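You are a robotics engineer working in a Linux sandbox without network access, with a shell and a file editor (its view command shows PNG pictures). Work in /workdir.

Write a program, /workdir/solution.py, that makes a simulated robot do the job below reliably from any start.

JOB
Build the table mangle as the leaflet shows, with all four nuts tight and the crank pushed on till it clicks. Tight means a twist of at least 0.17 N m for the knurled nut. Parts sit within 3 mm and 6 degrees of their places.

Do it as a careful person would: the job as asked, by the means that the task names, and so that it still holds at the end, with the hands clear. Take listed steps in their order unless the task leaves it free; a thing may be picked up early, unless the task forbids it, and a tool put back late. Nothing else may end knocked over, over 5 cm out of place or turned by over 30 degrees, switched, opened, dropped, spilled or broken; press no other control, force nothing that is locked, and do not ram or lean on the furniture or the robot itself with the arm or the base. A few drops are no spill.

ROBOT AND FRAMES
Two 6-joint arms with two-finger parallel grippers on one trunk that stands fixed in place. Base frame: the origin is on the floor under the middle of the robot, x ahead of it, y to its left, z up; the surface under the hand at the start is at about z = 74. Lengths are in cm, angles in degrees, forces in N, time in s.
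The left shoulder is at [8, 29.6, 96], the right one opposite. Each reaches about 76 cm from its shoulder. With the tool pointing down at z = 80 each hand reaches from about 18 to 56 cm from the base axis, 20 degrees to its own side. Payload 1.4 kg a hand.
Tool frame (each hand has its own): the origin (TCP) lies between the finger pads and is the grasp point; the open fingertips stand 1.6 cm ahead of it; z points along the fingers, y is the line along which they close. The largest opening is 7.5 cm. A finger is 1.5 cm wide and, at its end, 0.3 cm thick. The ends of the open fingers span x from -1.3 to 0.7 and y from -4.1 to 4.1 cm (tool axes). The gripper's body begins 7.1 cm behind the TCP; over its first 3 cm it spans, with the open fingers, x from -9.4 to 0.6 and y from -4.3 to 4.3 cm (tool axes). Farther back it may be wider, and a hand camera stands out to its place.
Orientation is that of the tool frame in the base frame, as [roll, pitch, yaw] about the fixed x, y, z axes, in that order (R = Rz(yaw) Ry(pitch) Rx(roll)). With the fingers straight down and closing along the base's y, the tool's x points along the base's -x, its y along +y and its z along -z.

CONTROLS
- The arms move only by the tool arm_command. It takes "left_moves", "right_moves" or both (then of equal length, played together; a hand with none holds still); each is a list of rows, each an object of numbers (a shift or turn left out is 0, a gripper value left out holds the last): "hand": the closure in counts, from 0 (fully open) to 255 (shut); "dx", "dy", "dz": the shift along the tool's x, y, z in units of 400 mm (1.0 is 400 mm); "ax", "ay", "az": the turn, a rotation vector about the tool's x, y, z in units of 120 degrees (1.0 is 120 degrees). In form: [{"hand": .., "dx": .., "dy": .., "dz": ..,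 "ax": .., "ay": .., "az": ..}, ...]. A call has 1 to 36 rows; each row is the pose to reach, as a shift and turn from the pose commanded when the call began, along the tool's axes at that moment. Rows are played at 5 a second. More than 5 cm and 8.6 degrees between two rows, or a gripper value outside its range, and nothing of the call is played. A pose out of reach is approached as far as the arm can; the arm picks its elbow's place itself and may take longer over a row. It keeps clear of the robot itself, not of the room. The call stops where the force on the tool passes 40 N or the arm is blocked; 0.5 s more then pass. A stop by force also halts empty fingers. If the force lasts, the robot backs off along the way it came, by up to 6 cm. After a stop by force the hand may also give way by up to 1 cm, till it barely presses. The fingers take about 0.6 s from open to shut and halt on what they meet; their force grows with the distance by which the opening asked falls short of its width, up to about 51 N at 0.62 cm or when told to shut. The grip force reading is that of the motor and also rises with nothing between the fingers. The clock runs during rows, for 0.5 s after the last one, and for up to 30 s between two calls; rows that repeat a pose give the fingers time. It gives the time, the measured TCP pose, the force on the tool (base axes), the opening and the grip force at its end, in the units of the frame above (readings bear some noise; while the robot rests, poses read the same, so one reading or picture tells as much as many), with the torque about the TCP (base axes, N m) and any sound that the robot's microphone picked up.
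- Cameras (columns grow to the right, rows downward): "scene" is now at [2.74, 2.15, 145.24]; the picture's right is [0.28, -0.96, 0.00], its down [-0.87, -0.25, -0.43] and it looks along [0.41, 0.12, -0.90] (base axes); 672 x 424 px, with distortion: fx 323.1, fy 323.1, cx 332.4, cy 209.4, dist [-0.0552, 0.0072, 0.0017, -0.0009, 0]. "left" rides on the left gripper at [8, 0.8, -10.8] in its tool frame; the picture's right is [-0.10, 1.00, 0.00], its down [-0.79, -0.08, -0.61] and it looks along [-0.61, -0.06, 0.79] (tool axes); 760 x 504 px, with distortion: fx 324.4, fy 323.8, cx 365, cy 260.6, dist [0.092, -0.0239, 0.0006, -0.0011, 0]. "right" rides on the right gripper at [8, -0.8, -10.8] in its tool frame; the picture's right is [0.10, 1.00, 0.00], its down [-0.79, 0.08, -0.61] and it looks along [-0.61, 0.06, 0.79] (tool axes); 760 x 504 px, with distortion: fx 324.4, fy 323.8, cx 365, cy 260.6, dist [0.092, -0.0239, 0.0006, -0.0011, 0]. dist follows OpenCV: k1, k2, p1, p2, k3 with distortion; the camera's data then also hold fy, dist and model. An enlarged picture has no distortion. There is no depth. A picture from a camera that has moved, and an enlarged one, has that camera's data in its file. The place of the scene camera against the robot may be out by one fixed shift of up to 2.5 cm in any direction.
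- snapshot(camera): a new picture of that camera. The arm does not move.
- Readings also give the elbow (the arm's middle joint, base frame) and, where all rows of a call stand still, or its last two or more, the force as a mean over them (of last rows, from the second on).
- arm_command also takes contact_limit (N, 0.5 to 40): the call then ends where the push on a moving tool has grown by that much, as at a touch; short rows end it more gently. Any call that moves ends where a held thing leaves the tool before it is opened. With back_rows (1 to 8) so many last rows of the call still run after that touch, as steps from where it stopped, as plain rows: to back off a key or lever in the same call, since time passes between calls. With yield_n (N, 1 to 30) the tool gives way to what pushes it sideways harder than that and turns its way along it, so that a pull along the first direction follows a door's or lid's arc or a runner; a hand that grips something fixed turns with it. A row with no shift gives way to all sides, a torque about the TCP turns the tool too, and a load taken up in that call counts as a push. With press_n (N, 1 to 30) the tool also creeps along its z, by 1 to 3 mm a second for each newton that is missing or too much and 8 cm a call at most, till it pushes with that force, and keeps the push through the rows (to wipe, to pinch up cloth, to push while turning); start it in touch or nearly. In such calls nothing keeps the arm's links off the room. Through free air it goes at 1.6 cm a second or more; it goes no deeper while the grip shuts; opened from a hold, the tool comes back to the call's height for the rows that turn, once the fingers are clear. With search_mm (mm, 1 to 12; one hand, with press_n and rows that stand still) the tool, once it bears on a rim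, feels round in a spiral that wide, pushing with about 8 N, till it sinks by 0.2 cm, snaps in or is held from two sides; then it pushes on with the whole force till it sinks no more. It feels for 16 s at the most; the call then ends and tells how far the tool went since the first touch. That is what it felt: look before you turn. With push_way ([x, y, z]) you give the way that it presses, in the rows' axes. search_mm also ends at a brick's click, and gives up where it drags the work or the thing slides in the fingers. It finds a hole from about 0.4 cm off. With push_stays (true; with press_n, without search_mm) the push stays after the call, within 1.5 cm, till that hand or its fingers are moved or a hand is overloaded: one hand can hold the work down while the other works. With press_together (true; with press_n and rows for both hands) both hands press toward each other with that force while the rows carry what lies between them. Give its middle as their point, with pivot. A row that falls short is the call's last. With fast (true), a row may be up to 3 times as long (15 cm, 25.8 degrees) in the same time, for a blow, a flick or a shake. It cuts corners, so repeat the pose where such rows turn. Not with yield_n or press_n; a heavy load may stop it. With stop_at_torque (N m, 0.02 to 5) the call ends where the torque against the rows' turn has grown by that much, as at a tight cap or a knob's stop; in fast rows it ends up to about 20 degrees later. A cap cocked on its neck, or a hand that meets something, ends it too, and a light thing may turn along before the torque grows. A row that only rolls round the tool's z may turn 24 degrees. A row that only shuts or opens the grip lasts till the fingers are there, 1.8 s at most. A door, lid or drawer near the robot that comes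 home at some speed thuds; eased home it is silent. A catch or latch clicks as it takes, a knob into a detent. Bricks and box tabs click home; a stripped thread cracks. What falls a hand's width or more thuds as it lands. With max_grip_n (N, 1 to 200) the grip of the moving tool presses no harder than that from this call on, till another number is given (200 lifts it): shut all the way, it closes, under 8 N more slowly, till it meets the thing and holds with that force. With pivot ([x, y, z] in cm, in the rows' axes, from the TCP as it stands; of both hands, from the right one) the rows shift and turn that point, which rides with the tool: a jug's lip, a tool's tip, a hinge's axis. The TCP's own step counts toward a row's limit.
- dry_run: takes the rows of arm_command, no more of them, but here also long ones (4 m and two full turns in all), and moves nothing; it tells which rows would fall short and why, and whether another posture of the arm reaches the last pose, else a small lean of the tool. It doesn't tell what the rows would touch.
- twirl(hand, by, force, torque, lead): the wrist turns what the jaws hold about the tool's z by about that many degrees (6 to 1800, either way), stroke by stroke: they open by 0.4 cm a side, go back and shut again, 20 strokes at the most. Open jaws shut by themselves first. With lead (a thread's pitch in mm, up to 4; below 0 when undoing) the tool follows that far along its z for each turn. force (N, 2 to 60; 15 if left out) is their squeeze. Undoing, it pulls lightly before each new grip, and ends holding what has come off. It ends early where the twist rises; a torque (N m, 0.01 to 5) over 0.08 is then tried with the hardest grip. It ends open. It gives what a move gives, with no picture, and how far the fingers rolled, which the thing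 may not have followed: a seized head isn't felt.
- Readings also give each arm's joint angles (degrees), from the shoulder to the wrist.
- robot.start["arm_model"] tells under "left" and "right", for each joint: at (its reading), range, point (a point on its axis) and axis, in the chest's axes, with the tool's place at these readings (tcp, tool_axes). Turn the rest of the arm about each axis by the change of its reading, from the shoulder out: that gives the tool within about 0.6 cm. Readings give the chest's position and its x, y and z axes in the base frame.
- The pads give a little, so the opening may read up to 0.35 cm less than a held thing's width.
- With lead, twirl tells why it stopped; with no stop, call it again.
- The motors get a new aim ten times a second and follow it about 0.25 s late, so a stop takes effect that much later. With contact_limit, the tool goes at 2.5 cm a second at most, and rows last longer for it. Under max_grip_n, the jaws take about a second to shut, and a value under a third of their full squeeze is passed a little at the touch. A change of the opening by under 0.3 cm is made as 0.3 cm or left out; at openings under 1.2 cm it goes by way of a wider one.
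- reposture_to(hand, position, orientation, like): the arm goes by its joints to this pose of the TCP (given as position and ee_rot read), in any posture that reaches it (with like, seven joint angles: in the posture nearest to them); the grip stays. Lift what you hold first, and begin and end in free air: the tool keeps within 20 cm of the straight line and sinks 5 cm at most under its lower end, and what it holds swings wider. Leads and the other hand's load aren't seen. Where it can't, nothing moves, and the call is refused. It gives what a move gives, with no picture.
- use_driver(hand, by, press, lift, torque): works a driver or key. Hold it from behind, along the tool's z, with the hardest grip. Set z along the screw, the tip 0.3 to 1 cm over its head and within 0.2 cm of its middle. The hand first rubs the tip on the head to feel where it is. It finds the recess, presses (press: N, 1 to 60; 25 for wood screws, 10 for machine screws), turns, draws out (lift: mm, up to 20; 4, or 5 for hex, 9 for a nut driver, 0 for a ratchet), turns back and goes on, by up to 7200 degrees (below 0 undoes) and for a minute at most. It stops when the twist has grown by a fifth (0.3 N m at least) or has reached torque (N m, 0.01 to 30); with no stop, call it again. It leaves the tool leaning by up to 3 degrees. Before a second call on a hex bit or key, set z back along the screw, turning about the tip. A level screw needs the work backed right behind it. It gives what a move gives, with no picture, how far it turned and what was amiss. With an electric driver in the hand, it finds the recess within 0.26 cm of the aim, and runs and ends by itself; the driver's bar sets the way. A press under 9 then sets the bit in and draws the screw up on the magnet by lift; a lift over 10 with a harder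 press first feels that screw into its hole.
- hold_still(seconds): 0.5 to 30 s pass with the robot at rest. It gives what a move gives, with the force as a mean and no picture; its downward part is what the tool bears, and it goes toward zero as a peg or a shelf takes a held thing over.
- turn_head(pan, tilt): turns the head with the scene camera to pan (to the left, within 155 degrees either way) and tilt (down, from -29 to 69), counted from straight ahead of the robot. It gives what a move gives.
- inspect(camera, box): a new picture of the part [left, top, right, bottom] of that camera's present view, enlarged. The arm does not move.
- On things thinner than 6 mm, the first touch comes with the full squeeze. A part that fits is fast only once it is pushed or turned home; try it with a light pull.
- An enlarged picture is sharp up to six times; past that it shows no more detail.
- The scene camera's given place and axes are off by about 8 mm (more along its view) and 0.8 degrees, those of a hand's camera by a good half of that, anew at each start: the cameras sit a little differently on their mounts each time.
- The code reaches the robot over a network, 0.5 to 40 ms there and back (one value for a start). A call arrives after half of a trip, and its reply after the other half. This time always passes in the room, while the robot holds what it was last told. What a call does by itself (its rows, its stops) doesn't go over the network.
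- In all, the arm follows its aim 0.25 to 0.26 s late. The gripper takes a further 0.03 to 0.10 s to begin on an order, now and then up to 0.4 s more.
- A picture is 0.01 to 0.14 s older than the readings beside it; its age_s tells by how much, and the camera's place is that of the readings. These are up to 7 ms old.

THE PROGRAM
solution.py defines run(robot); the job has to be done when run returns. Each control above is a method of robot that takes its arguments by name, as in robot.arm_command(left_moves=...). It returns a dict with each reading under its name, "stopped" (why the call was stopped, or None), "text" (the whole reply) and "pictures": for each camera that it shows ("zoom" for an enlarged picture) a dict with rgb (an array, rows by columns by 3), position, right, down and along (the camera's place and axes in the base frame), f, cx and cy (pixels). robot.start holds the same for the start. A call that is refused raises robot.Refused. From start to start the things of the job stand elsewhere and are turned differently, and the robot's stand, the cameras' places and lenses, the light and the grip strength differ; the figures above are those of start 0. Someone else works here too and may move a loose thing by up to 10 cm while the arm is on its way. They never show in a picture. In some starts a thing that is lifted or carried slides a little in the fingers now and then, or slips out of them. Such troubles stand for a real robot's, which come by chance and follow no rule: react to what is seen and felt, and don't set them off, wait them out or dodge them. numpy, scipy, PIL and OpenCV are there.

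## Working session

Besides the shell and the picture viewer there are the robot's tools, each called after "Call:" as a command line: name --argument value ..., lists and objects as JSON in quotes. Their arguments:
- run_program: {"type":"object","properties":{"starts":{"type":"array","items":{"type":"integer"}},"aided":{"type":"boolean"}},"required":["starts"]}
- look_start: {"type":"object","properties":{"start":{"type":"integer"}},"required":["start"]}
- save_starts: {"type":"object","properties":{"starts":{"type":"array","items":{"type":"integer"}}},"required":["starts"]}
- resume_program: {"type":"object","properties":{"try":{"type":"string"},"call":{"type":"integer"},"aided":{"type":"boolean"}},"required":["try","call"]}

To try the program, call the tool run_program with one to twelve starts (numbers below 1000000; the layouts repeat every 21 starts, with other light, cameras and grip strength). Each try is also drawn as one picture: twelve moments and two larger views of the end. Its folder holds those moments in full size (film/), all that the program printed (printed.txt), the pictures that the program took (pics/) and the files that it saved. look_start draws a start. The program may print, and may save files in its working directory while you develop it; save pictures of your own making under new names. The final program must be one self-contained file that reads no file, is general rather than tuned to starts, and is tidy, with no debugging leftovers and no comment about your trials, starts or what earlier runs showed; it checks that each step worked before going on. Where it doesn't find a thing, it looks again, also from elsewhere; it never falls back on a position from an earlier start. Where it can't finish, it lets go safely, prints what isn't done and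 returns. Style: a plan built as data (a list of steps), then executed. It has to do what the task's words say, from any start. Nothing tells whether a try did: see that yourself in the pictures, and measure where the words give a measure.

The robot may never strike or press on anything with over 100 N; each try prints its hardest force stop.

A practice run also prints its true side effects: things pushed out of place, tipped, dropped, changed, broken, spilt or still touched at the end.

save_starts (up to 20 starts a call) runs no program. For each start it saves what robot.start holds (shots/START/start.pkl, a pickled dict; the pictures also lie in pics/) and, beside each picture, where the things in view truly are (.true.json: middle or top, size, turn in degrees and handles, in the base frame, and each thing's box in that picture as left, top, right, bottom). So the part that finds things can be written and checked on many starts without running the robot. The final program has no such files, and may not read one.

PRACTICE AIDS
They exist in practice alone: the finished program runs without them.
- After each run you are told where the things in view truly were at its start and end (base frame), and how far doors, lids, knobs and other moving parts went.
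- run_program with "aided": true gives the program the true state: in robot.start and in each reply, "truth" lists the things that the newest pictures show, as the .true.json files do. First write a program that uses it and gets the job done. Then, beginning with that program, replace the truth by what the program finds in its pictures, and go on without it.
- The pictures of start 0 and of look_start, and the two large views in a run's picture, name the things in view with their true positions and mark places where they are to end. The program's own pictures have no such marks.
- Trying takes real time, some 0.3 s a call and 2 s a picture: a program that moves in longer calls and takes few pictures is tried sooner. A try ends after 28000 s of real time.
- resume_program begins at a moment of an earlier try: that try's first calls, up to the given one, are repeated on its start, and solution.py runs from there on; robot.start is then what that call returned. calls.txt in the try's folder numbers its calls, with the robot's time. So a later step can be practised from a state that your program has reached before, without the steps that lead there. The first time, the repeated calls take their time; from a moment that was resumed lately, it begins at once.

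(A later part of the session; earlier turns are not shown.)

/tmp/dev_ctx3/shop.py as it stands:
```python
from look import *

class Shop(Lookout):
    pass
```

```bash
cd /workdir/dev; cat shop.py
```

```text
from look import *

# ---------------------------------------------------------------- taking and putting

UP = np.array([0., 0, 1])
REGRIP_COST, TIPPED_COST, SHUNNED_COST = 6., 1.5, 4.
LIFTING = np.array([shift(z=height) for height in (0, 1.5, 3.5, 6)])


def lean_of(T):
    """How far tools lean forward about their closing line."""
    return np.degrees(np.arctan2(-T[..., 2, 0], -T[..., 2, 2]))


def off_table(T):
    """Tools turned back into the leans that keep the hand off the table."""
    excess = lean_of(T) - np.clip(lean_of(T), -30, 50)
    out = np.array(T)
    out[..., :3, :3] = T[..., :3, :3] @ spin(1, np.radians(excess))
    return out, np.abs(excess)


def over(T, height):
    """The tool's pose above a grip, in the plane of the pads."""
    return shift(*unit(UP - T[2, 1] * T[:3, 1]) * height) @ T


def between_pads(in_hand, grip):
    """The nearest pose in the hand that the pads allow: that of the grip but for a slide and a swing."""
    return twist(untwist(in_hand @ grip) * (1, 0, 1, 0, 1, 0)) @ inv(grip)


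class Station:
    """A pose of a part, and what each turn and grip costs each arm there; infinite where it cannot be used."""

    def __init__(self, kind, T, arms, relief, motions=LIFTING, spare=None, loose=True, cost=0.):
        self.kind, self.T, self.arms, self.relief = kind, T, arms, relief
        self.openings = np.minimum(FULL_OPENING, kind.widths + (spare or kind.spare))
        tools = T @ kind.turns[:, None] @ kind.grips
        tools, self.tipped = off_table(tools) if loose else (tools, np.zeros(tools.shape[:2]))
        roll, lean = np.abs(tools[..., 2, 1]), np.abs(lean_of(tools))
        self.usable = (self.tipped < (20 if kind.small else 3)) & (roll < 0.55) & (lean < 51)
        self.paths = motions[:, None] @ tools[self.usable]
        self.paths[..., 2, 3] += self.tipped[self.usable] / 50
        base = (cost + kind.costs / 2 + (lean / 25) ** 2 + 8 * roll + TIPPED_COST * (self.tipped > 3))[self.usable]
        self.costs, self.checked = np.full((len(arms),) + roll.shape, np.inf), [False] * len(arms)
        for costs, arm in zip(self.costs, arms):
            room = arm.joints(self.paths[[0, *range(3, len(motions))]])[1].min(0, initial=99)
            shunned = sum(np.linalg.norm((self.paths[0] - U)[:, :3] * (7, 7, 7, 1), axis=(1, 2)) < 4 for U in arm.shunned)
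            cramped = (0.25 if loose else 0.7) * np.maximum(0, 12 - room)
            costs[self.usable] = np.where(room > 2.5, base + cramped + SHUNNED_COST * shunned, np.inf)

    def check(self, k):
        """Rules out the grips with which an arm would touch something."""
        arm, costs = self.arms[k], self.costs[k][self.usable]
        openings = np.broadcast_to(self.openings, self.usable.shape)[self.usable]
        for opening in np.unique(openings):
            index = np.nonzero(np.isfinite(costs) & (openings == opening))[0]
            q = arm.joints(self.paths[:, index])[0]
            for margin, cost in ((0., np.inf), (0.15, 0.5), (0.4, 0.3)):
                costs[index[~arm.free(q, self.relief, opening, margin, shy=False).all(0)]] += cost
        self.costs[k][self.usable], self.checked[k] = costs, True

    def taking(self):
        return np.where(self.tipped > 3, np.inf, self.costs)


def cheapest(stations, extra=0.):
    """The station, and the numbers of the arm, the turn and the grip, that cost least."""
    while True:
        station = min(stations, key=lambda s: (s.costs + extra).min())
        k, turn, g = np.unravel_index(np.argmin(station.costs + extra), station.costs.shape)
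        if not np.isfinite((station.costs + extra)[k, turn, g]):
            raise NoGrip(f'no pose of the hand suits the {station.kind.name}')
        if station.checked[k]:
            return station, k, turn, g
        station.check(k)


def cheapest_legs(start, stops, goals):
    """Carries (arm's number, grip, from, to) from the start to one of the goals, by way of at most three stops."""
    while True:
        layers, totals = [[start]], []
        lying, back = np.zeros(1), []
        for _ in range(4 if stops else 1):
            held = lying[:, None, None] + np.array([s.taking().min(1) for s in layers[-1]])
            done = held.min(0) + np.array([s.costs.min(1) for s in goals])
            totals.append((done.min(), len(layers), np.unravel_index(np.argmin(done), done.shape)))
            back.append(held.argmin(0))
            if stops:
                put = (held.min(0) + np.array([s.costs.min(1) for s in stops])).reshape(len(stops), -1)
                lying = put.min(1) + REGRIP_COST
                back.append(np.array(np.unravel_index(put.argmin(1), held.shape[1:])).T)
                layers.append(stops)
        total, count, (index, k, g) = min(totals, key=lambda t: t[0])
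        if not np.isfinite(total):
            return None, total
        legs, end = [], goals[index]
        for n in reversed(range(count)):
            index = back[2 * n][k, g]
            legs.insert(0, (k, g, layers[n][index], end))
            if n:
                end, (k, g) = stops[index], back[2 * n - 1][index]
        unchecked = [(s, k) for k, _, *ends in legs for s in ends if not s.checked[k]]
        if not unchecked:
            return legs, total
        unchecked[0][0].check(unchecked[0][1])


class Shop(Lookout):
    """Takes things up and puts them down."""

    def pictured(self, arm, thing, spare):
        return arm.look(apply(thing.T, thing.shape.corners), spare)

    def refine(self, thing, views, spread):
        """Brings the pose of a thing that lies still up to date."""
        steps = np.arange(-2, 3) * spread / 2
        hold = stiffness((spread, spread, 0.2), (1.2, 1.2, 8 * spread + 1), pose(thing.T[:3, :3].T, thing.shape.centre))
        starts = [shift(a, b) @ thing.T for a in steps for b in steps] if spread > 0.3 else [thing.T]
        score, T, _ = best_fit(views, thing.shape, starts, hold, max(0.1, spread / 3), self.cover(thing), 4, 0.04)
        trace('refine', thing.kind.name, score, T[:3, 3] - thing.T[:3, 3], gap(T, thing.T)[1], view=views[0], items=[(thing.shape, T)])  #DEV
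        thing.T = at_height(views[0], thing.shape, T, thing.centre[2]) if thing.kind is SPRING else T
        return score

    def lose(self, thing, arm):
        """Strikes a thing off the map and looks for it from where an arm stands."""
        self.things.remove(thing)
        self.seen &= np.linalg.norm((self.grid - thing.centre)[..., :2], axis=-1) > 14 + thing.shape.radius
        self.last_place = thing.centre
        if thing.kind.small:
            arm.open(FULL_OPENING)
            self.take_in(self.scan(arm.look(), self.ground(thing.centre), arm.tint, detail=13),
                         lambda point: self.scan(arm.look(point[None], 3.5), point, arm.tint), 35)

    def confirm(self, arm, thing):
        """Looks closely at a loose thing. Raises Trouble if it does not lie as the map had it."""
        kind, before = thing.kind, thing.T
        view = self.pictured(arm, thing, 2.5)
        scan = self.scan(view, thing.centre, arm.tint, thing, detail=28 if kind.small else 18)
        if kind.small:
            found = self.identify(scan, kind.paint, thing.centre, 1., 4)
            for point in scan.blobs(kind.paint):
                if 0.8 < np.linalg.norm((point - thing.centre)[:2]) < 3.5 and not (found and found.score > 0.5):
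                    found = max(found, self.identify(scan, kind.paint, point, 1., 4), key=lambda t: t.score if t else 0)
            trace('confirm', kind.name, *([found.kind.name, found.score, likeness(kind, found.T, before)] if found else []))  #DEV
            if found and found.score > 0.25:
                thing.score = found.score
                moved = shift(*found.centre - thing.centre) @ before
                if kind is WOOD and (found.T[:3, 2] @ moved[:3, 2] < -0.5):
                    found.T = found.T @ TURNED_OVER
                if found.kind is not kind or likeness(kind, found.T, moved) > 0.9 or gap(moved, before)[0] > 2:
                    self.things[self.things.index(thing)] = found
                    raise Trouble(f'the {kind.name} lies otherwise than it seemed')
                thing.T = min(found.T @ kind.turns, key=lambda T: gap(T, moved)[1]) if len(kind.turns) < 3 else moved
                self.refine(thing, [view], 0.2)
                if kind is WOOD and seat_misread(view, thing.T):
                    thing.T = thing.T @ TURNED_OVER
                    raise Trouble(f'the seat of the {kind.name} is on its other face')
                return
        else:
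            self.refine(thing, [view], 1.)
            thing.score = scan.agreement(kind, thing.T, 0.07)[0]
            trace('confirm', kind.name, thing.score)  #DEV
            if thing.score > 0.25:
                if likeness(kind, thing.T, before) > 2.5:
                    raise Trouble(f'the {kind.name} has been moved')
                return
        self.lose(thing, arm)
        raise Trouble(f'the {kind.name} is no longer where it was')

    def check_grip(self, arm):
        """Raises Trouble if the held thing has left the fingers."""
        if arm['width'] < arm.width - 0.6:
            thing, arm.held = arm.held, None
            thing.T = arm.T @ arm.in_hand
            self.lose(thing, arm)
            raise Trouble(f'the {thing.kind.name} has slipped out of the fingers')

    def take(self, arm, thing, grip, width):
        """Grips a thing after looking at it again, and lifts it."""
        kind = thing.kind
        self.go(arm, over(thing.T @ grip, 6), width + kind.spare)
        self.confirm(arm, thing)
        arm.reach(over(thing.T @ grip, 2.2))
        before = thing.T
        if self.refine(thing, [self.pictured(arm, thing, 0.8)], 0.15) < 0.3:
            thing.T = before
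            arm.move(over(arm.aim, 4))
            self.lose(thing, arm)
            raise Trouble(f'the {kind.name} has been moved')
        if not arm.feel(thing.T @ grip) or gap(arm.T, thing.T @ grip)[0] > 0.6:
            arm.shunned.append(thing.T @ grip)
            arm.commanded = arm.measured
            arm.move(over(arm.aim, 6))
            raise Trouble(f'the fingers met something on their way round the {kind.name}')
        arm.close(kind.force)
        trace('gripped', kind.name, arm['width'], arm['finger_force'], untwist(inv(thing.T @ grip) @ arm.T) * UNITS)  #DEV
        if abs(arm['width'] + 0.1 - width) > 0.4:
            arm.open(width + kind.spare)
            arm.move(over(arm.aim, 6))
            raise Trouble(f'the fingers did not close on the {kind.name}')
        arm.held, arm.grip, arm.width, arm.in_hand = thing, grip, arm['width'], between_pads(inv(arm.T) @ thing.T, grip)
        arm.move(over(arm.aim, 4), 1.)
        self.check_grip(arm)

    def hold_of(self, arm, slide, swing):
        """What is known of a held thing's pose: the pads fix it but for a slide and a swing between them."""
        return stiffness((slide, 0.04, slide), (0.6, swing, 0.6), inv(arm.in_hand))

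    def see_held(self, arm, views, slide):
        """Measures how a thing lies in the fingers. Returns whether it was made out."""
        thing, T = arm.held, views[0].tool
        steps = np.arange(-1, 2) if slide > 0.2 else [0]
        swings = np.arange(-2, 3) * 6 * slide if slide > (0.6 if thing.kind is SPRING else 0.2) else [0]
        in_hand = between_pads(arm.in_hand, arm.grip) if slide > 0.2 else arm.in_hand
        starts = [T @ shift(a * slide, 0, b * slide) @ turn_y(c) @ in_hand for a in steps for b in steps for c in swings]
        hold = self.hold_of(arm, slide, 0.3 if thing.kind is SPRING else 20 * slide)
        score, U, _ = best_fit(views, thing.shape, starts, hold, max(0.06, slide / 3), self.cover(thing), 5, 0.035)
        trace('held', thing.kind.name, score, untwist(inv(T) @ U @ arm.grip) * UNITS, view=views[-1], items=[(thing.shape, U), (self.frame.shape, self.frame.T)])  #DEV
        if score < (0.45 if slide < 0.2 else 0.38 if slide < 1 else 0.25):
            return False
        if thing.kind is SPRING:
            U = at_height(views[0], thing.shape, U, apply(T @ arm.in_hand, thing.shape.centre)[2])
        thing.T, arm.in_hand = U, inv(T) @ U
        return True

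    def put(self, arm, T):
        """Sets the held thing down at a pose on the table."""
        thing = arm.held
        for height in (4, 0):
            goals = [off_table(U)[0] for U in (T @ inv(arm.in_hand), *between(T @ inv(arm.in_hand), T @ arm.grip, 9., 5.))]
            goals = [raised(U, height + TABLE + 0.03 - apply(U @ arm.in_hand, thing.shape.corners)[:, 2].min()) for U in goals]
            goal = next((U for U in goals if arm.joints(U)[1] > 1), goals[-1])
            if height:
                self.go(arm, goal)
                self.check_grip(arm)
                thing.T = arm.T @ arm.in_hand
                views = [self.pictured(arm, thing, 2.)]
                any(self.see_held(arm, views, slide) for slide in (0.4, 1.2))
        arm.feel(goal)
        thing.T, arm.held = T, None
        arm.open(arm.width + thing.kind.spare)
        arm.move(over(arm.aim, 6))

    def put_down(self, arm):
        """Sets the held thing down on the nearest bare spot that suits the grip."""
        thing, relief = arm.held, self.relief()
        thing.T = arm.T @ arm.in_hand
        others = np.full((2, 1, len(thing.kind.grips)), np.inf)
        others[self.arms.index(arm), :, np.argmin(np.abs(thing.kind.grips - arm.grip).sum((1, 2)))] = 0
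        stop, _, turn, _ = cheapest([Station(thing.kind, T, self.arms, relief, cost=c) for c, T in self.free_poses(thing)], others)
        self.put(arm, stop.T @ thing.kind.turns[turn])

    def free_poses(self, thing, keep_off=(), count=420):
        """Poses in which a thing could be set down on bare table within reach, each with a cost."""
        kind, relief = thing.kind, Relief([(t.shape, t.T) for t in self.things if t is not thing] + list(keep_off))
        spots = self.grid[inset(self.outline, self.grid) > 3][::2]
        left, right = (np.interp(np.linalg.norm((spots - foot(side))[:, :2], axis=-1), (19, 25, 45, 56), (0, 1, 1, 0))
                       for side in SIDES)
        spots, ease = spots[left + right > 0], (left + right + 6 * left * right)[left + right > 0]
        lying = [turn_z(yaw) @ rest for rest in kind.stands for yaw in kind.yaws(rest, 30)]
        poses = []
        for R in lying:
            points = spots[:, None] + apply(R, kind.skin[::1 + len(kind.skin) // 90]) * (1, 1, 0)
            room = sum((relief.under(points, margin) < TABLE + 0.05).all(1) for margin in (1.4, 3., 5.))
            weight = ease * room ** 2 * (inset(self.outline, points).min(1) > 1.5)
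            for k in np.argsort(self.rng.exponential(size=len(spots)) / (weight + 1e-9))[:min(60, count // len(lying))]:
                if weight[k]:
                    poses.append((0.4 * (3 - room[k]) + np.linalg.norm(spots[k] - thing.centre) / 80, shift(*spots[k]) @ R))
        return poses

    def legs_for(self, things, goals):
        """The thing that is best got to one of some stations, and its carries."""
        starts = [Station(t.kind, t.T, self.arms, self.relief(t)) for t in things]
        ways = [cheapest_legs(start, [], goals) for start in starts]
        for k, (thing, start) in enumerate(zip(things, starts)):
            if min(cost for _, cost in ways) > REGRIP_COST + 1 and np.isfinite(start.taking()).any():
                stops = [Station(thing.kind, T, self.arms, start.relief, cost=c) for c, T in self.free_poses(thing)]
                ways[k] = cheapest_legs(start, stops, goals)
        k = int(np.argmin([cost for _, cost in ways]))
        if ways[k][0] is None:
            raise NoGrip(f'no grip is to be had on the {things[0].kind.name}')
        return things[k], starts[k], *ways[k]

    def bring(self, things, goals):
        """Gets one of some things into a hand with a grip that suits one of some stations, regripping if need be.

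        Returns the arm, the station and the pose that the thing is to have there."""
        kind = things[0].kind
        for _ in range(7):
            thing, start, legs, cost = self.legs_for(things, goals)
            k, g, _, end = legs[0]
            arm, grip, width = self.arms[k], kind.grips[g], kind.widths[g]
            thing.T = thing.T @ kind.turns[np.argmin(start.taking()[k, :, g])]
            T = end.T @ kind.turns[np.argmin(end.costs[k, :, g])]
            trace('legs', kind.name, len(legs), cost, arm.side, 'leans', lean_of(thing.T @ grip), lean_of(T @ grip), thing.centre, T[:3, 3])  #DEV
            self.take(arm, thing, grip, width)
            if len(legs) == 1:
                return arm, end, T
            self.put(arm, T)
            things = [thing]
        raise Trouble(f'the {kind.name} does not come to lie as it should')
```

```bash
cd /workdir/dev; cat arm.py move.py
```

```text
from space import *
from functools import lru_cache
from scipy.optimize import least_squares

# ---------------------------------------------------------------- driving an arm

JOINT_PACE = np.array([1.5, 1.5, 1.5, 2.5, 3., 5.])
JOINT_SPREAD = np.array([12., 18, 20, 25, 20, 30])
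JOINT_STIFFNESS = np.array([320., 320, 320, 15, 15, 10])
# The errors of the left arm: joint offsets, sag of four joints, shift and turn of the tool, shift and turn of the foot.
# The offsets of the wrist's three joints come with a move of the foot that keeps the fingertips near their readings.
ERROR_MEAN = np.array([0.05, 0.47, 0.13, 0, 0, 0, 0.38, 0.27, 0.69, -0.52, 0.04, 0, -0.11, -0.07, -0.11, 0, 0.23, 0.11, 0, 0, -0.72, -0.06])
ERROR_SPREAD = np.r_[[0.08] * 3, 2.4, 1.7, 2.1, [0.15] * 4, [0.06] * 3, 0.15, 0.15, 0.3, [0.06] * 6]
ERROR_COUPLING = np.c_[np.zeros((3, 16)), [(0.39, -0.01, -0.07, 0.01, -0.01, 0), (-0.02, -0.13, -0.02, -0.04, -0.03, -0.25),
                                           (0, 0.07, 0, 0, 0, -0.02)]]
ERROR_SIGNS = {side: np.r_[[1] * 10, [1, sign, 1, sign, 1, sign] * 2] for side, sign in SIDES.items()}


class Trouble(Exception):
    """Something did not work out; the step may be tried again."""


class NoGrip(Trouble):
    """A thing lies where no hand can take it."""


def reading_pose(reply, side):
    R = Rotation.from_euler('xyz', reply[side + '_ee_rot'], degrees=True).as_matrix()
    return pose(R, reply[side + '_position'])


@lru_cache(None)
def _hand(tenths):
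    solids = fingers(tenths / 10)
    whole = Shape(solids, spacing=0.12)
    sharp = (whole.points[:, 2] > -5) & (whole.points[:, [0, 2]].max(1) > -3)
    rest = [s for s in solids if s.tag != 'finger'] + [box(-10, -7.3, -1.5, 1.5, -11.5, -8.6),
                                                       box(-2, 7, -0.9, 0.9, -12.6, -11.2),
                                                       box(6.8, 9.2, -1.8, 1.8, -12, -9.6),
                                                       cone(2, (-4.4, 0), 2.8, 2.8, -14, -8.6, n=12)]
    return (Shape(solids, layout=tuple(a[sharp] for a in whole.layout)),
            finger_skin(tenths / 10), skin(rest, 1.4))


def hand(opening):
    """The hand's shape, and points on its fingers and on the rest of it."""
    return _hand(int(round(opening * 10)))


class Arm:
    """One arm with its camera. Poses are true ones: the readings corrected by the arm's fitted errors."""

    def __init__(self, robot, side):
        self.robot, self.side, self.reply = robot, side, robot.start
        self.commanded = self.measured = reading_pose(self.reply, side)
        self.camera = robot.start['pictures'][side]
        self.given_mount = self.mount = inv(self.measured) @ View(self.camera).T
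        self.errors, self.sag = ERROR_MEAN * ERROR_SIGNS[side], np.zeros(6)
        self.held = self.grip = self.width = self.in_hand = self.other = self.tint = None
        self.rng, self.shunned, self.clicks = np.random.default_rng(0), [], 0

    def __getitem__(self, name):
        return self.reply[f'{self.side}_{name}']

    @property
    def q(self):
        return solve_joints(self.side, self.measured)[0]

    @property
    def T(self):
        return self.pose(self.q)

    @property
    def aim(self):
        """Where the tool has been told to be."""
        return self.pose(solve_joints(self.side, self.commanded)[0])

    @property
    def opening(self):
        return min(FULL_OPENING, max(0., self['width']))

    def slack(self, q, errors):
        """How far the joints truly stand from their readings."""
        fore, wrist = np.radians(q[..., 1] + q[..., 2]), np.radians(q[..., 1:4].sum(-1))
        hand_out, swing = np.sin(wrist) * np.sin(np.radians(q[..., 4])), np.cos(wrist) * np.cos(np.radians(q[..., 4]))
        none = 0 * fore
        loads = np.stack([none, np.sin(np.radians(q[..., 1])), np.sin(fore), hand_out, swing, none], -1)
        return errors[:6] + loads * np.r_[0, errors[6:10], 0]

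    def ends(self, errors):
        """How the whole arm is moved at its foot, and the tool at its end."""
        tool_move, foot_move = (twist(np.r_[e[:3], np.radians(e[3:])]) for e in (errors[10:16], errors[16:]))
        return shift(*foot(self.side)) @ foot_move @ shift(*-foot(self.side)), tool_move

    def pose(self, q, errors=None):
        e = self.errors if errors is None else errors
        foot_move, tool_move = self.ends(e)
        return foot_move @ chain(self.side, q + self.slack(q, e))[0] @ tool_move

    def joints(self, T):
        """The readings that put the tool at these poses, and the room left to the limits."""
        e, (foot_move, tool_move) = self.errors, self.ends(self.errors)
        true, room = solve_joints(self.side, inv(foot_move) @ T @ inv(tool_move))
        q = true - self.slack(true - self.slack(true, e), e)
        bend = np.radians(q[..., 2]) - math.atan2(6, 24.5)
        stretch = np.where(true[..., 2] > 13.8, np.degrees(bend) / 2.5, room)
        return q, np.minimum(np.minimum(q - RANGES[:, 0], RANGES[:, 1] - q).min(-1), stretch)

    def free(self, q, relief, opening, margin=0., load=None, shy=True):
        """Whether the arm, with a load given by points in the tool's frame, is clear at these joint angles."""
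        T, balls = self.pose(q), chain(self.side, q)[1]
        _, finger_points, body_points = hand(opening)
        ok = (relief.clear(apply(T, finger_points), 0.1 + margin) & relief.clear(balls, 4.2 + min(margin, 1.)) &
              relief.clear(apply(T, body_points), 0.6 + margin, 0.3 + margin) &
              (np.minimum(q - RANGES[:, 0], RANGES[:, 1] - q).min(-1) > 1.5))
        if load is not None:
            ok &= relief.clear(apply(T, load), max(0.2, margin), margin)
        if shy:
            mine = np.concatenate([balls, apply(T, HAND_BALLS)], -2)
            ok &= np.linalg.norm(mine[..., None, :] - self.other.balls(), axis=-1).min((-1, -2)) > 11
        return ok

    def balls(self):
        T, balls = chain(self.side, self.q)
        return np.vstack([balls, apply(T, HAND_BALLS)])

    def bulk(self):
        """The arm and its hand as things that may be in a camera's way."""
        T, balls = chain(self.side, self.q)
        joints = [foot(self.side), balls[0], balls[1], balls[2], apply(T, (-4.4, 0, -7))]
        links = [tube(a - 4 * unit(b - a), b + 4 * unit(b - a) * (r > 4.5), r)
                 for a, b, r in zip(joints, joints[1:], (5.5, 7, 4.5, 4.5))]
        return [(Shape(links), np.eye(4), 0.), (hand(self.opening)[0], self.T, 0.3)]

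    def take_reply(self, reply):
        for arm in (self, self.other):
            arm.reply, arm.measured = reply, reading_pose(reply, arm.side)
        self.clicks += 'click' in reply['text']
        return reply

    def play(self, commands, closure=None, **options):
        """Plays commanded poses as rows. Returns why the arm stopped, or None."""
        while len(commands):
            steps = untwist(inv(self.commanded) @ commands[:36])
            steps = np.c_[steps[:, :3] / 40, np.degrees(steps[:, 3:]) / 120]
            n = int(np.argmax(np.r_[np.maximum(np.abs(steps[:, :3]).max(1), np.linalg.norm(steps[:, 3:], axis=1)), 2] > 1))
            rows = [dict(zip(('dx', 'dy', 'dz', 'ax', 'ay', 'az'), map(float, step))) for step in steps[:n]]
            if closure is not None:
                rows[0]['hand'] = closure
            stopped = self.take_reply(self.robot.arm_command(**{self.side + '_moves': rows}, **options))['stopped']
            self.commanded, commands = (self.measured, []) if stopped else (commands[n - 1], commands[n:])
            if stopped:
                return stopped
        return None

    def rest(self):
        """Waits till the arm has stopped swaying."""
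        for count in range(6):
            before = self.measured
            self.take_reply(self.robot.hold_still(seconds=0.5))
            trace('rest', count, gap(before, self.measured)) if gap(before, self.measured)[0] > 0.08 else 0  #DEV
            if gap(before, self.measured)[0] < 0.08:
                break

    def settle(self):
        """After a move through free air, a command that the arm did not follow has been cut short by the robot."""
        self.rest()
        distance, angle = gap(self.commanded, self.measured)
        if (distance > 0.5 or angle > 2) and (self.held is None or self.held.kind.small):
            self.commanded = self.measured
        self.sag = np.zeros(6)
        self.learn_sag()

    def glide(self, goals, step=1.5, **options):
        """Straight lines through some poses. Returns why the arm stopped, or None."""
        stops = [self.aim] + list(np.reshape(goals, (-1, 4, 4)))
        q, room = self.joints(np.concatenate([between(a, b, step, 3 * step if step < 2 else 8) for a, b in zip(stops, stops[1:])]))
        if room.min() < 0:
            raise Trouble('a straight move leaves the reach of the arm')
        return self.play(chain(self.side, q)[0], **options)

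    def move(self, goals, step=1.5, **options):
        stopped = self.glide(goals, step, **options)
        if stopped:
            raise Trouble(f'the {self.side} arm was stopped: {stopped}')

    def sweep_through(self, poses, closure=None, **options):
        """Works the fingers where the tool stands, then plays poses as rows. Returns why the arm stopped, or None."""
        return self.play(np.array([self.commanded, *chain(self.side, self.joints(np.array(poses))[0])[0]]), closure, **options)

    def reach(self, T, step=1.):
        """A short straight move through free air that allows for the arm's sag."""
        self.move([T @ inv(twist(self.sag))] * 2, step)
        self.rest()
        self.check_arrival()
        self.learn_sag()

    def check_arrival(self):
        """Raises Trouble if the robot has held the tool back from a pose in free air."""
        if gap(self.commanded, self.measured)[0] > (0.7 if self.held is None or self.held.kind.small else 2.5):
            self.shunned.append(self.aim)
            self.commanded = self.measured
            raise Trouble(f'the {self.side} arm does not get where it is sent')

    def feel(self, T, step=0.5, limit=16.):
        """A slow straight move that ends at a touch. Returns whether it went all the way."""
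        return not self.glide([T @ inv(twist(self.sag))] * 2, step, contact_limit=limit)

    def strain(self, T, force):
        """How far the joints give, in degrees, when the tool pushes with some force at a pose."""
        q = self.joints(T)[0][..., None, :]
        levers = (chain(self.side, q + np.eye(6) / 2)[0] - chain(self.side, q - np.eye(6) / 2)[0])[..., :3, 3]
        return np.degrees(np.degrees(levers @ force) / 100 / JOINT_STIFFNESS)

    def push(self, T, *forces):
        """Holds the tool at a pose while it pushes with one force after another. Returns why it stopped, or None."""
        q = self.joints(T)[0]
        stops = [solve_joints(self.side, self.commanded)[0]] + [q + self.strain(T, force) for force in forces]
        rows = np.vstack([line_of(a, b, (0.3, 0.3, 0.3, 2, 2, 2))[1:] for a, b in zip(stops, stops[1:])] + [stops[-1]] * 2)
        return self.play(chain(self.side, rows)[0])

    def learn_sag(self):
        excess = untwist(inv(self.aim) @ self.T) - self.sag
        size = np.linalg.norm(excess[:3]) + 15 * np.linalg.norm(excess[3:])
        self.sag = self.sag + excess * size ** 2 / (size ** 2 + 0.3 ** 2)

    def travel(self, T, relief, opening=None):
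        """Goes to a pose round everything on the table."""
        goal, room = self.joints(T)
        start = solve_joints(self.side, self.commanded)[0]
        load = None if self.held is None else apply(self.in_hand, self.held.kind.skin)
        width = self.opening if opening is None else max(opening, self.opening)
        ends = np.array([start, goal])
        for margin in (2., 1.2, 0.6, 0.3, 0.):
            if room > 0 and self.free(ends, relief, width, margin, load)[int(not margin):].all():
                route = find_route(start, goal, lambda q: self.free(q, relief, width, margin, load),
                                   JOINT_PACE, JOINT_SPREAD, self.rng, 150)
                if route:
                    break
        else:
            raise Trouble(f'no free way for the {self.side} arm')
        step, commands = 3.5 if self.held is None else 2.2, []
        for a, b in zip(route, route[1:]):
            fine = chain(self.side, line_of(a, b, 1.))[0]
            steps = np.array([gap(p, q) for p, q in zip(fine, fine[1:])]) / (step, 7.)
            n = max(1, math.ceil(steps.max() * len(steps)))
            commands += list(chain(self.side, np.linspace(a, b, n + 1)[list(range(1, n + 1)) + [n]])[0])
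        stopped = self.play(np.array(commands), None if opening is None else closure_for(opening))
        if stopped:
            raise Trouble(f'the {self.side} arm was stopped: {stopped}')
        self.settle()

    def back_off(self, relief):
        """Draws the tool out of whatever it is close to, by the shortest straight way that ends in free air."""
        load = None if self.held is None else apply(self.in_hand, self.held.kind.skin)
        self.commanded, T = self.measured, self.T
        ways = unit([(0, 0, 1), (0, 0, 1) - T[:3, 2], -T[:3, 2], (0, 0, 1) + unit(foot(self.side) - T[:3, 3])])
        goals = np.array([shift(*way * length) @ T for length in np.arange(0, 14) for way in ways])
        q, room = self.joints(goals)
        ok = (room > 0) & self.free(q, relief, self.opening, 0.6, load, shy=False)
        if ok.any() and not ok[0]:
            self.move(goals[np.argmax(ok)], 1.)

    def open(self, opening):
        self.play(np.array([self.commanded] * 2), closure_for(opening))

    def close(self, force):
        self.play(np.array([self.commanded] * 4), 255, max_grip_n=force)

    def look(self, points=None, spare=1., area=None):
        """An enlarged picture that shows some points or an area of the camera's picture, or else all of it."""
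        if points is not None:
            area = picture_box(self.camera, apply(inv(self.T @ self.mount), points), spare)
        area = area or [0, 0, *self.camera['rgb'].shape[1::-1]]
        picture = self.robot.inspect(camera=self.side, box=area)['pictures']['zoom']
        view = View(picture)
        self.measured = view.T @ inv(self.given_mount)
        view.q, view.tool = self.q, self.T
        view.T, view.cover = view.tool @ self.mount, [(hand(self.opening)[0], view.tool, 0.12), (ROBOT_BODY, np.eye(4), 0.2)]
        return view

    def find_mount(self):
        """Fits the camera's place on the hand to the outlines of the fingers."""
        sights = []
        for opening in (2.5, FULL_OPENING):
            self.open(opening)
            view = self.look(area=[130, 150, 600, 462])
            view.T = self.given_mount
            sights.append((view, hand(self.opening)[0]))
        hold = stiffness((0.25, 0.25, 0.5), 0.3, self.given_mount)
        view, shape = sights[-1]
        starts = [shift(*self.given_mount[:3, :3] @ (a, b, 0)) for a in (-0.4, 0, 0.4) for b in (-0.4, 0, 0.4)]
< truncated lines 293-394 >
... + (1, 1))
    F[..., :3, :3], F[..., 0, 3], F[..., 1:3, 3] = spin(2, angle), foot(side)[0] + distance, (foot(side)[1], TABLE)
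    table = np.zeros((len(HOLDS),) + distance.shape, np.int64)
    for g, hold in enumerate(HOLD_OF_GRIP):
        table[hold] |= (solve_joints(side, F @ FRAME.grips[g])[1] > 9) << np.sum(HOLD_OF_GRIP[:g] == hold)
    return table


def frame_grips_at(middle, facing, hold):
    """The grips, as bits, that the arms can take on a hold of the frame."""
    bits = 0
    for side in SIDES:
        out = middle - foot(side)[:2] @ (1, 1j)
        angle = np.round(np.angle(facing / out, deg=True) / 5).astype(int) % 72
        bits = bits << 30 | frame_grip_table(side)[hold, np.minimum(89, np.round(np.abs(out)).astype(int)), angle]
    return bits


def fingertip_poses(points, directions, rng):
    """Tool poses with the shut fingertips at some points and along some directions, rolled at random."""
    z = unit(directions)
    x = unit(np.cross(z, rng.normal(size=z.shape)))
    T = np.tile(np.eye(4), (len(z), 1, 1))
    T[:, :3, :3] = np.stack([x, np.cross(z, x), z], -1)
    T[:, :3, 3] = points - T[:, :3, :3] @ FINGERTIP
    return T


class Drag:
    """A straight pull on a hold of the frame, with the places that the frame passes."""

    def __init__(self, middle, facing, hold, way, count):
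        self.hold, self.way, self.step, self.places = hold, way, STRIDES[way], [(middle, facing)]
        for _ in range(count):
            self.places.append(dragged(*self.places[-1], HOLDS[hold], self.step))
        self.poses = np.array([frame_pose(*place) for place in self.places])


class Mover(Shop):
    """Drags the frame, and whatever else is out of reach, to where the hands can work."""

    def see_frame(self, views, spread):
        """Brings the frame's pose up to date as a hand's camera sees it."""
        frame, steps = self.frame, np.arange(-1, 2) * spread
        hold = stiffness((spread, spread, 0.1 + spread / 3), (0.2 + spread, 0.2 + spread, 0.2 + 2 * spread), shift(*frame.shape.centre))
        upright = shift(*frame.centre) @ turn_z(level(frame.T)[2]) @ shift(*-frame.shape.centre)
        starts = [upright @ shift(a, b) for a in steps for b in steps] if spread > 0.2 else [frame.T]
        score, T, _ = best_fit(views, frame.shape, starts, hold, max(0.07, spread / 2), self.cover(frame), 3, 0.035)
        trace('frame', score, untwist(inv(frame.T) @ T) * UNITS, view=views[0], items=[(frame.shape, T)])  #DEV
        if score > 0.25:
            self.set_frame(T)
        return score

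    def chart(self, things, margin):
        """For each cell of the table, as bits, which of some things lie within a margin; the last bit is for all else."""
        cells = np.stack(np.meshgrid(*map(np.arange, CELLS), indexing='ij'), -1) * CELL + CORNER
        fixed = [(t.shape, t.T) for t in self.things if t not in things and t is not self.frame]
        chart = ((Relief(fixed).under(cells, margin) > TABLE + 0.1) | (inset(self.outline, cells) < margin - 1)) << len(things)
        for bit, thing in enumerate(things):
            heights = np.zeros(CELLS, np.float32)
            stamp(heights, thing.shape, thing.T)
            chart |= (cv2.dilate(heights, disc(margin / CELL)) > 0) << bit
        return chart

    def frame_ways(self, banned):
        """The best series of drags for the frame, and the things that lie in its way. Some first drags are banned."""
        things = self.of_kind(*MOVABLE)
        prices, hard, soft = [MOVABLE[t.kind] for t in things], self.chart(things, 0.3), self.chart(things, 1.4)

        def met(chart, middle, facing):
            points = middle[..., None] + facing[..., None] * FOOTPRINT
            return np.bitwise_or.reduce(chart[cell_of(np.stack([points.real, points.imag], -1))], -1)

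        def price(bits):
            return sum(p * (bits >> bit & 1) for bit, p in enumerate(prices))

        middle, facing = (self.frame.T[:2, [3, 0]].T @ (1, 1j))[:, None]
        hold = np.arange(len(HOLDS))[:, None]
        best, close = (discomfort(middle, facing)[0], [], 0), met(soft, middle, facing) & ~(1 << len(things))
        costs, struck, ways = np.zeros(1), np.zeros(1, int), [[]]
        for depth in range(6):
            m, f, cost, bits = (a[:, None, None] + np.zeros((len(HOLDS), len(STRIDES)), a.dtype) for a in (middle, facing, costs, struck))
            grips, layers = frame_grips_at(m, f, hold), []
            cost += 0.5 + 0.1 * (np.abs(HOLDS.imag) < 5)[:, None]
            for k in banned * (depth == 0):
                cost[0][k] = np.inf
            for _ in range(11):
                m, f = dragged(m, f, HOLDS[hold], STRIDES)
                grips = grips & frame_grips_at(m, f, hold)
                pushing = np.maximum(0, -(STRIDES / (f * HOLDS[hold].real)).real * CHEEK / 2)
                live = np.nonzero((grips > 0) & np.isfinite(cost))
                touched, near = met(hard, m[live], f[live]), met(soft, m[live], f[live])
                bits, cost, before = bits.copy(), np.full(cost.shape, np.inf), cost[live]
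                bits[live] |= touched | near & ~close
                cost[live] = np.where(touched >> len(things), np.inf, before + 0.04 + 0.15 * pushing[live] + 0.6 * (near >> len(things)) + 0.2 * (near & close > 0))
                layers.append((m, f, cost, bits))
            m, f, cost, bits = map(np.array, zip(*layers))
            live = np.nonzero(np.isfinite(cost))
            m, f, cost, bits = m[live], f[live], cost[live], bits[live]
            total = cost + price(bits) + discomfort(m, f)
            cells = np.c_[m.real / 3, m.imag / 3, np.angle(f) * 6].round()[np.argsort(total)]
            chosen = np.argsort(total)[np.sort(np.unique(cells, axis=0, return_index=True)[1])[:300]]
            if not len(chosen):
                break
            ways = [ways[b] + [(middle[b], facing[b], h, d, n + 1)] for n, b, h, d in np.transpose(live)[chosen]]
            middle, facing, costs, struck = m[chosen], f[chosen], cost[chosen], bits[chosen]
            best = min(best, (total[chosen[0]], ways[0], struck[0]), key=lambda b: b[0])
        trace('ways', best[0], len(best[1]))  #DEV
        return [Drag(*drag) for drag in best[1]], [t for bit, t in enumerate(things) if best[2] >> bit & 1]

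    def grip_for(self, drag):
        """The arm and the number of the grip that suit a drag best, or None."""
        options, around, whole = [], self.relief(self.frame), self.relief()
        for arm in self.arms:
            for g in np.nonzero(HOLD_OF_GRIP == drag.hold)[0]:
                tools, opening = drag.poses @ FRAME.grips[g], FRAME.widths[g] + FRAME.spare
                q, room = arm.joints(np.concatenate([tools[[0, -1]] @ shift(z=-RUN_UP), tools]))
                if room.min() > 3 and arm.free(q, around, opening, 0.4, shy=False).all() and arm.free(q[0], whole, opening, shy=False):
                    options.append((FRAME.costs[g] + 0.3 * max(0, 15 - room.min()), arm, g))
        return min(options, key=lambda o: o[0])[1:] if options else None

    def drag_frame(self, drag, arm, g):
        """Grips the frame and pulls it along."""
        frame, grip, width = self.frame, FRAME.grips[g], FRAME.widths[g]
        self.go(arm, frame.T @ grip @ shift(z=-RUN_UP), width + FRAME.spare)
        self.follow_frame(arm, 0.8)
        arm.reach(frame.T @ grip @ shift(z=-3))
        self.follow_frame(arm, 0.2)
        arrived = arm.feel(frame.T @ grip)
        if arrived:
            arm.close(200)
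        trace('frame grip', arm.side, g, arm['width'], untwist(inv(frame.T @ grip) @ arm.T) * UNITS, np.array(arm['wrist_force']))  #DEV
        if arrived and abs(arm['width'] + 0.1 - width) < 0.5:
            start, held = frame.T @ inv(drag.poses[0]), inv(frame.T) @ arm.T
            for (_, facing), T in zip(drag.places, start @ drag.poses):
                force = drag_force(facing * HOLDS[drag.hold], drag.step)
                stopped = arm.push(T @ held, np.array([force.real, force.imag, 0]))
                trace('drag', force.real, force.imag, np.array(arm['wrist_force']), np.array(arm['torque']), arm['width'], (arm.T - T @ held)[:3, 3], rvec(arm.T @ inv(T @ held)) * 57.3, *frame_truth(self, T))  #DEV
                if stopped or gap(arm.T, T @ held)[0] > 3 or arm['width'] < width - 0.7:
                    break
            for _ in range(2):
                arm.push(arm.T, 0 * UP)
            self.set_frame(on_table(level(arm.T @ inv(held))))
        else:
            arm.commanded = arm.measured
        arm.open(width + FRAME.spare)
        arm.move(arm.aim @ shift(z=-RUN_UP), 1.)
        arm.settle()
        self.follow_frame(arm, 1.5)
        trace('dragged', level(frame.T) - level(drag.poses[-1]), *frame_truth(self, frame.T))  #DEV

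    def follow_frame(self, arm, spread):
        if self.see_frame([arm.look()], spread) < 0.3:
            raise Trouble('the frame is not where it was')
        self.set_frame(on_table(level(self.frame.T)) if spread > 1 else self.frame.T)

    def nudge_ways(self, thing):
        """Free straight slides of a thing, those first after which it is best to be gripped."""
        around, points, ways = self.relief(thing), apply(thing.T, thing.kind.skin), []
        for direction in section(circle(1, n=18), 2, 0):
            for length in range(1, 15):
                moved = points + length * direction
                if (around.under(moved, min(1.2, 0.2 * length)) > moved[:, 2] + 0.3).any() or inset(self.outline, moved).min() < min(0, length - 6):
                    break
                if length in (4, 8, 14):
                    station = Station(thing.kind, shift(*length * direction) @ thing.T, self.arms, around)
                    for k in range(len(self.arms)):
                        station.check(k)
                    distance = min(np.linalg.norm((moved.mean(0) - foot(side))[:2]) for side in SIDES)
                    ways.append((min(station.taking().min(), 9.) + abs(distance - 38) / 4, length * direction))
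        return [way for _, way in sorted(ways, key=lambda w: w[0])]

    def hook_for(self, thing, slide, n=60000):
        """The cost, the arm and the tool's pose with which the shut fingertips best slide a thing some way."""
        u, options, direction = self.rng.uniform, [], unit(slide)
        alone, around, whole = Relief([(thing.shape, thing.T)]), self.relief(thing), self.relief()
        across, rim = np.cross(UP, direction), apply(thing.T, thing.kind.skin)
        tips = rim[self.rng.integers(len(rim), size=n)] - direction * u(0.5, 4.5, (n, 1))
        tips[:, 2] = around.under(tips, 0.6) + u(0.35, 1.4, n)
        tips = tips[tips[:, 2] > alone.under(tips, 0.4)]
        for arm in self.arms:
            n, outward = len(tips), np.radians(heading(thing.centre - foot(arm.side)))
            lean = np.radians(u(0, 68, n))
            swing = outward + u(-1, 1, n) * np.interp(lean, (0.4, 0.9), (np.pi, 0.4))
            T = fingertip_poses(tips, np.c_[np.sin(lean) * np.cos(swing), np.sin(lean) * np.sin(swing), -np.cos(lean)], self.rng)
            T = T[arm.joints(T)[1] > 2][:2500]
            q, room = arm.joints(np.array([T, raised(T, 3), *(shift(*slide * share) @ T for share in (0.5, 1.2))]))
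            ok = np.nonzero(room.min(0) > 1.8)[0]
            ok = ok[arm.free(q[0, ok], whole, 0, 0.15, shy=False)]
            ok = ok[arm.free(q[2:, ok], around, 0, 0.1, shy=False).all(0)]
            points = apply(shift(*2 * direction) @ T[ok], hand(0)[1])
            bite = (alone.under(points, 0.1) - points[..., 2]).clip(0) * (hand(0)[1][:, 2] > -2)
            offset = np.abs(((points - rim.mean(0)) @ across * bite).sum(1)) / (bite.sum(1) + 1e-9)
            cost = (5 * offset / thing.shape.radius + 0.5 / (bite.max(1, initial=0) + 1e-9) + 2 * (1 + T[ok, 2, 2]) +
                    0.1 * np.maximum(0, 10 - room[:, ok].min(0)))
            options += [(c, arm, U) for c, U in zip(cost, T[ok]) if c < 8]
        return min(options, key=lambda o: o[0], default=(np.inf, None, None))

    def nudge(self, thing):
        """Slides a thing that cannot be gripped to a better place with the shut fingertips."""
        options = []
        for rank, slide in enumerate(self.nudge_ways(thing)):
            cost, arm, T = self.hook_for(thing, slide)
            options += [(cost + 0.2 * rank, arm, T, slide)] if arm else []
            if len(options) == 4:
                break
        if not options:
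            raise NoGrip(f'the {thing.kind.name} is out of reach')
        cost, arm, T, slide = min(options, key=lambda o: o[0])
        trace('nudge', thing.kind.name, cost, arm.side, slide, T[:3, 3] - thing.centre, T[:3, 2])  #DEV
        hook = inv(thing.T) @ T
        self.go(arm, raised(T, 3), 0.)
        self.confirm(arm, thing)
        T = pose(T, apply(thing.T, hook[:3, 3]))
        T = next(U for U in (shift(*unit(slide) * k) @ T for k in np.arange(0, 3, 0.1)) if arm.joints(raised(U, 2))[1] > 1)
        arm.sag = np.zeros(6)
        arm.reach(raised(T, 1.5))
        if arm.feel(T):
            arm.feel(shift(*slide * 1.15) @ raised(T, 0.1 - min(0.7, apply(T, FINGERTIP)[2] - self.ground(T[:3, 3])[2] - 0.35)), limit=25.)
        trace('nudged', (arm.T - T)[:3, 3], np.array(arm['wrist_force']))  #DEV
        thing.T = shift(*(arm.T - T)[:2, 3] * 0.85) @ thing.T
        arm.move(raised(arm.T, 5))
        self.lose(thing, arm)

    def fetch(self, things, goals):
        """Like bring, but a thing that no hand can take is nudged."""
        try:
            return self.bring(things, goals)
        except NoGrip:
            self.nudge(things[self.rng.integers(len(things))])
            raise

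    def clear_away(self, thing, keep_off):
        """Sets a thing down somewhere off some shapes."""
        relief = self.relief(thing)
        stops = [Station(thing.kind, T, self.arms, relief, cost=c) for c, T in self.free_poses(thing, keep_off)]
        if not stops:
            raise Trouble(f'there is no room to set the {thing.kind.name} aside')
        arm, _, T = self.fetch([thing], stops)
        self.put(arm, T)

    def place_frame(self):
        """Clears the way and drags the frame till it stands where the arms can work on it."""
        banned = []
        for _ in range(40):
            drags, things = self.frame_ways(banned)
            trace('way', [(int(d.hold), int(np.angle(d.step, deg=True)), 2 * len(d.poses) - 2) for d in drags], [t.kind.name for t in things])  #DEV
            if not drags:
                return
            choice = self.grip_for(drags[0])
            if things:
                self.clear_away(min(things, key=lambda t: t.shape.radius), [(LANE, T) for drag in drags for T in drag.poses[::-2]])
            elif choice:
                self.drag_frame(drags[0], *choice)
            banned = [] if things or choice else banned + [(drags[0].hold, drags[0].way)]
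        raise Trouble('the frame does not come to stand within reach')
```

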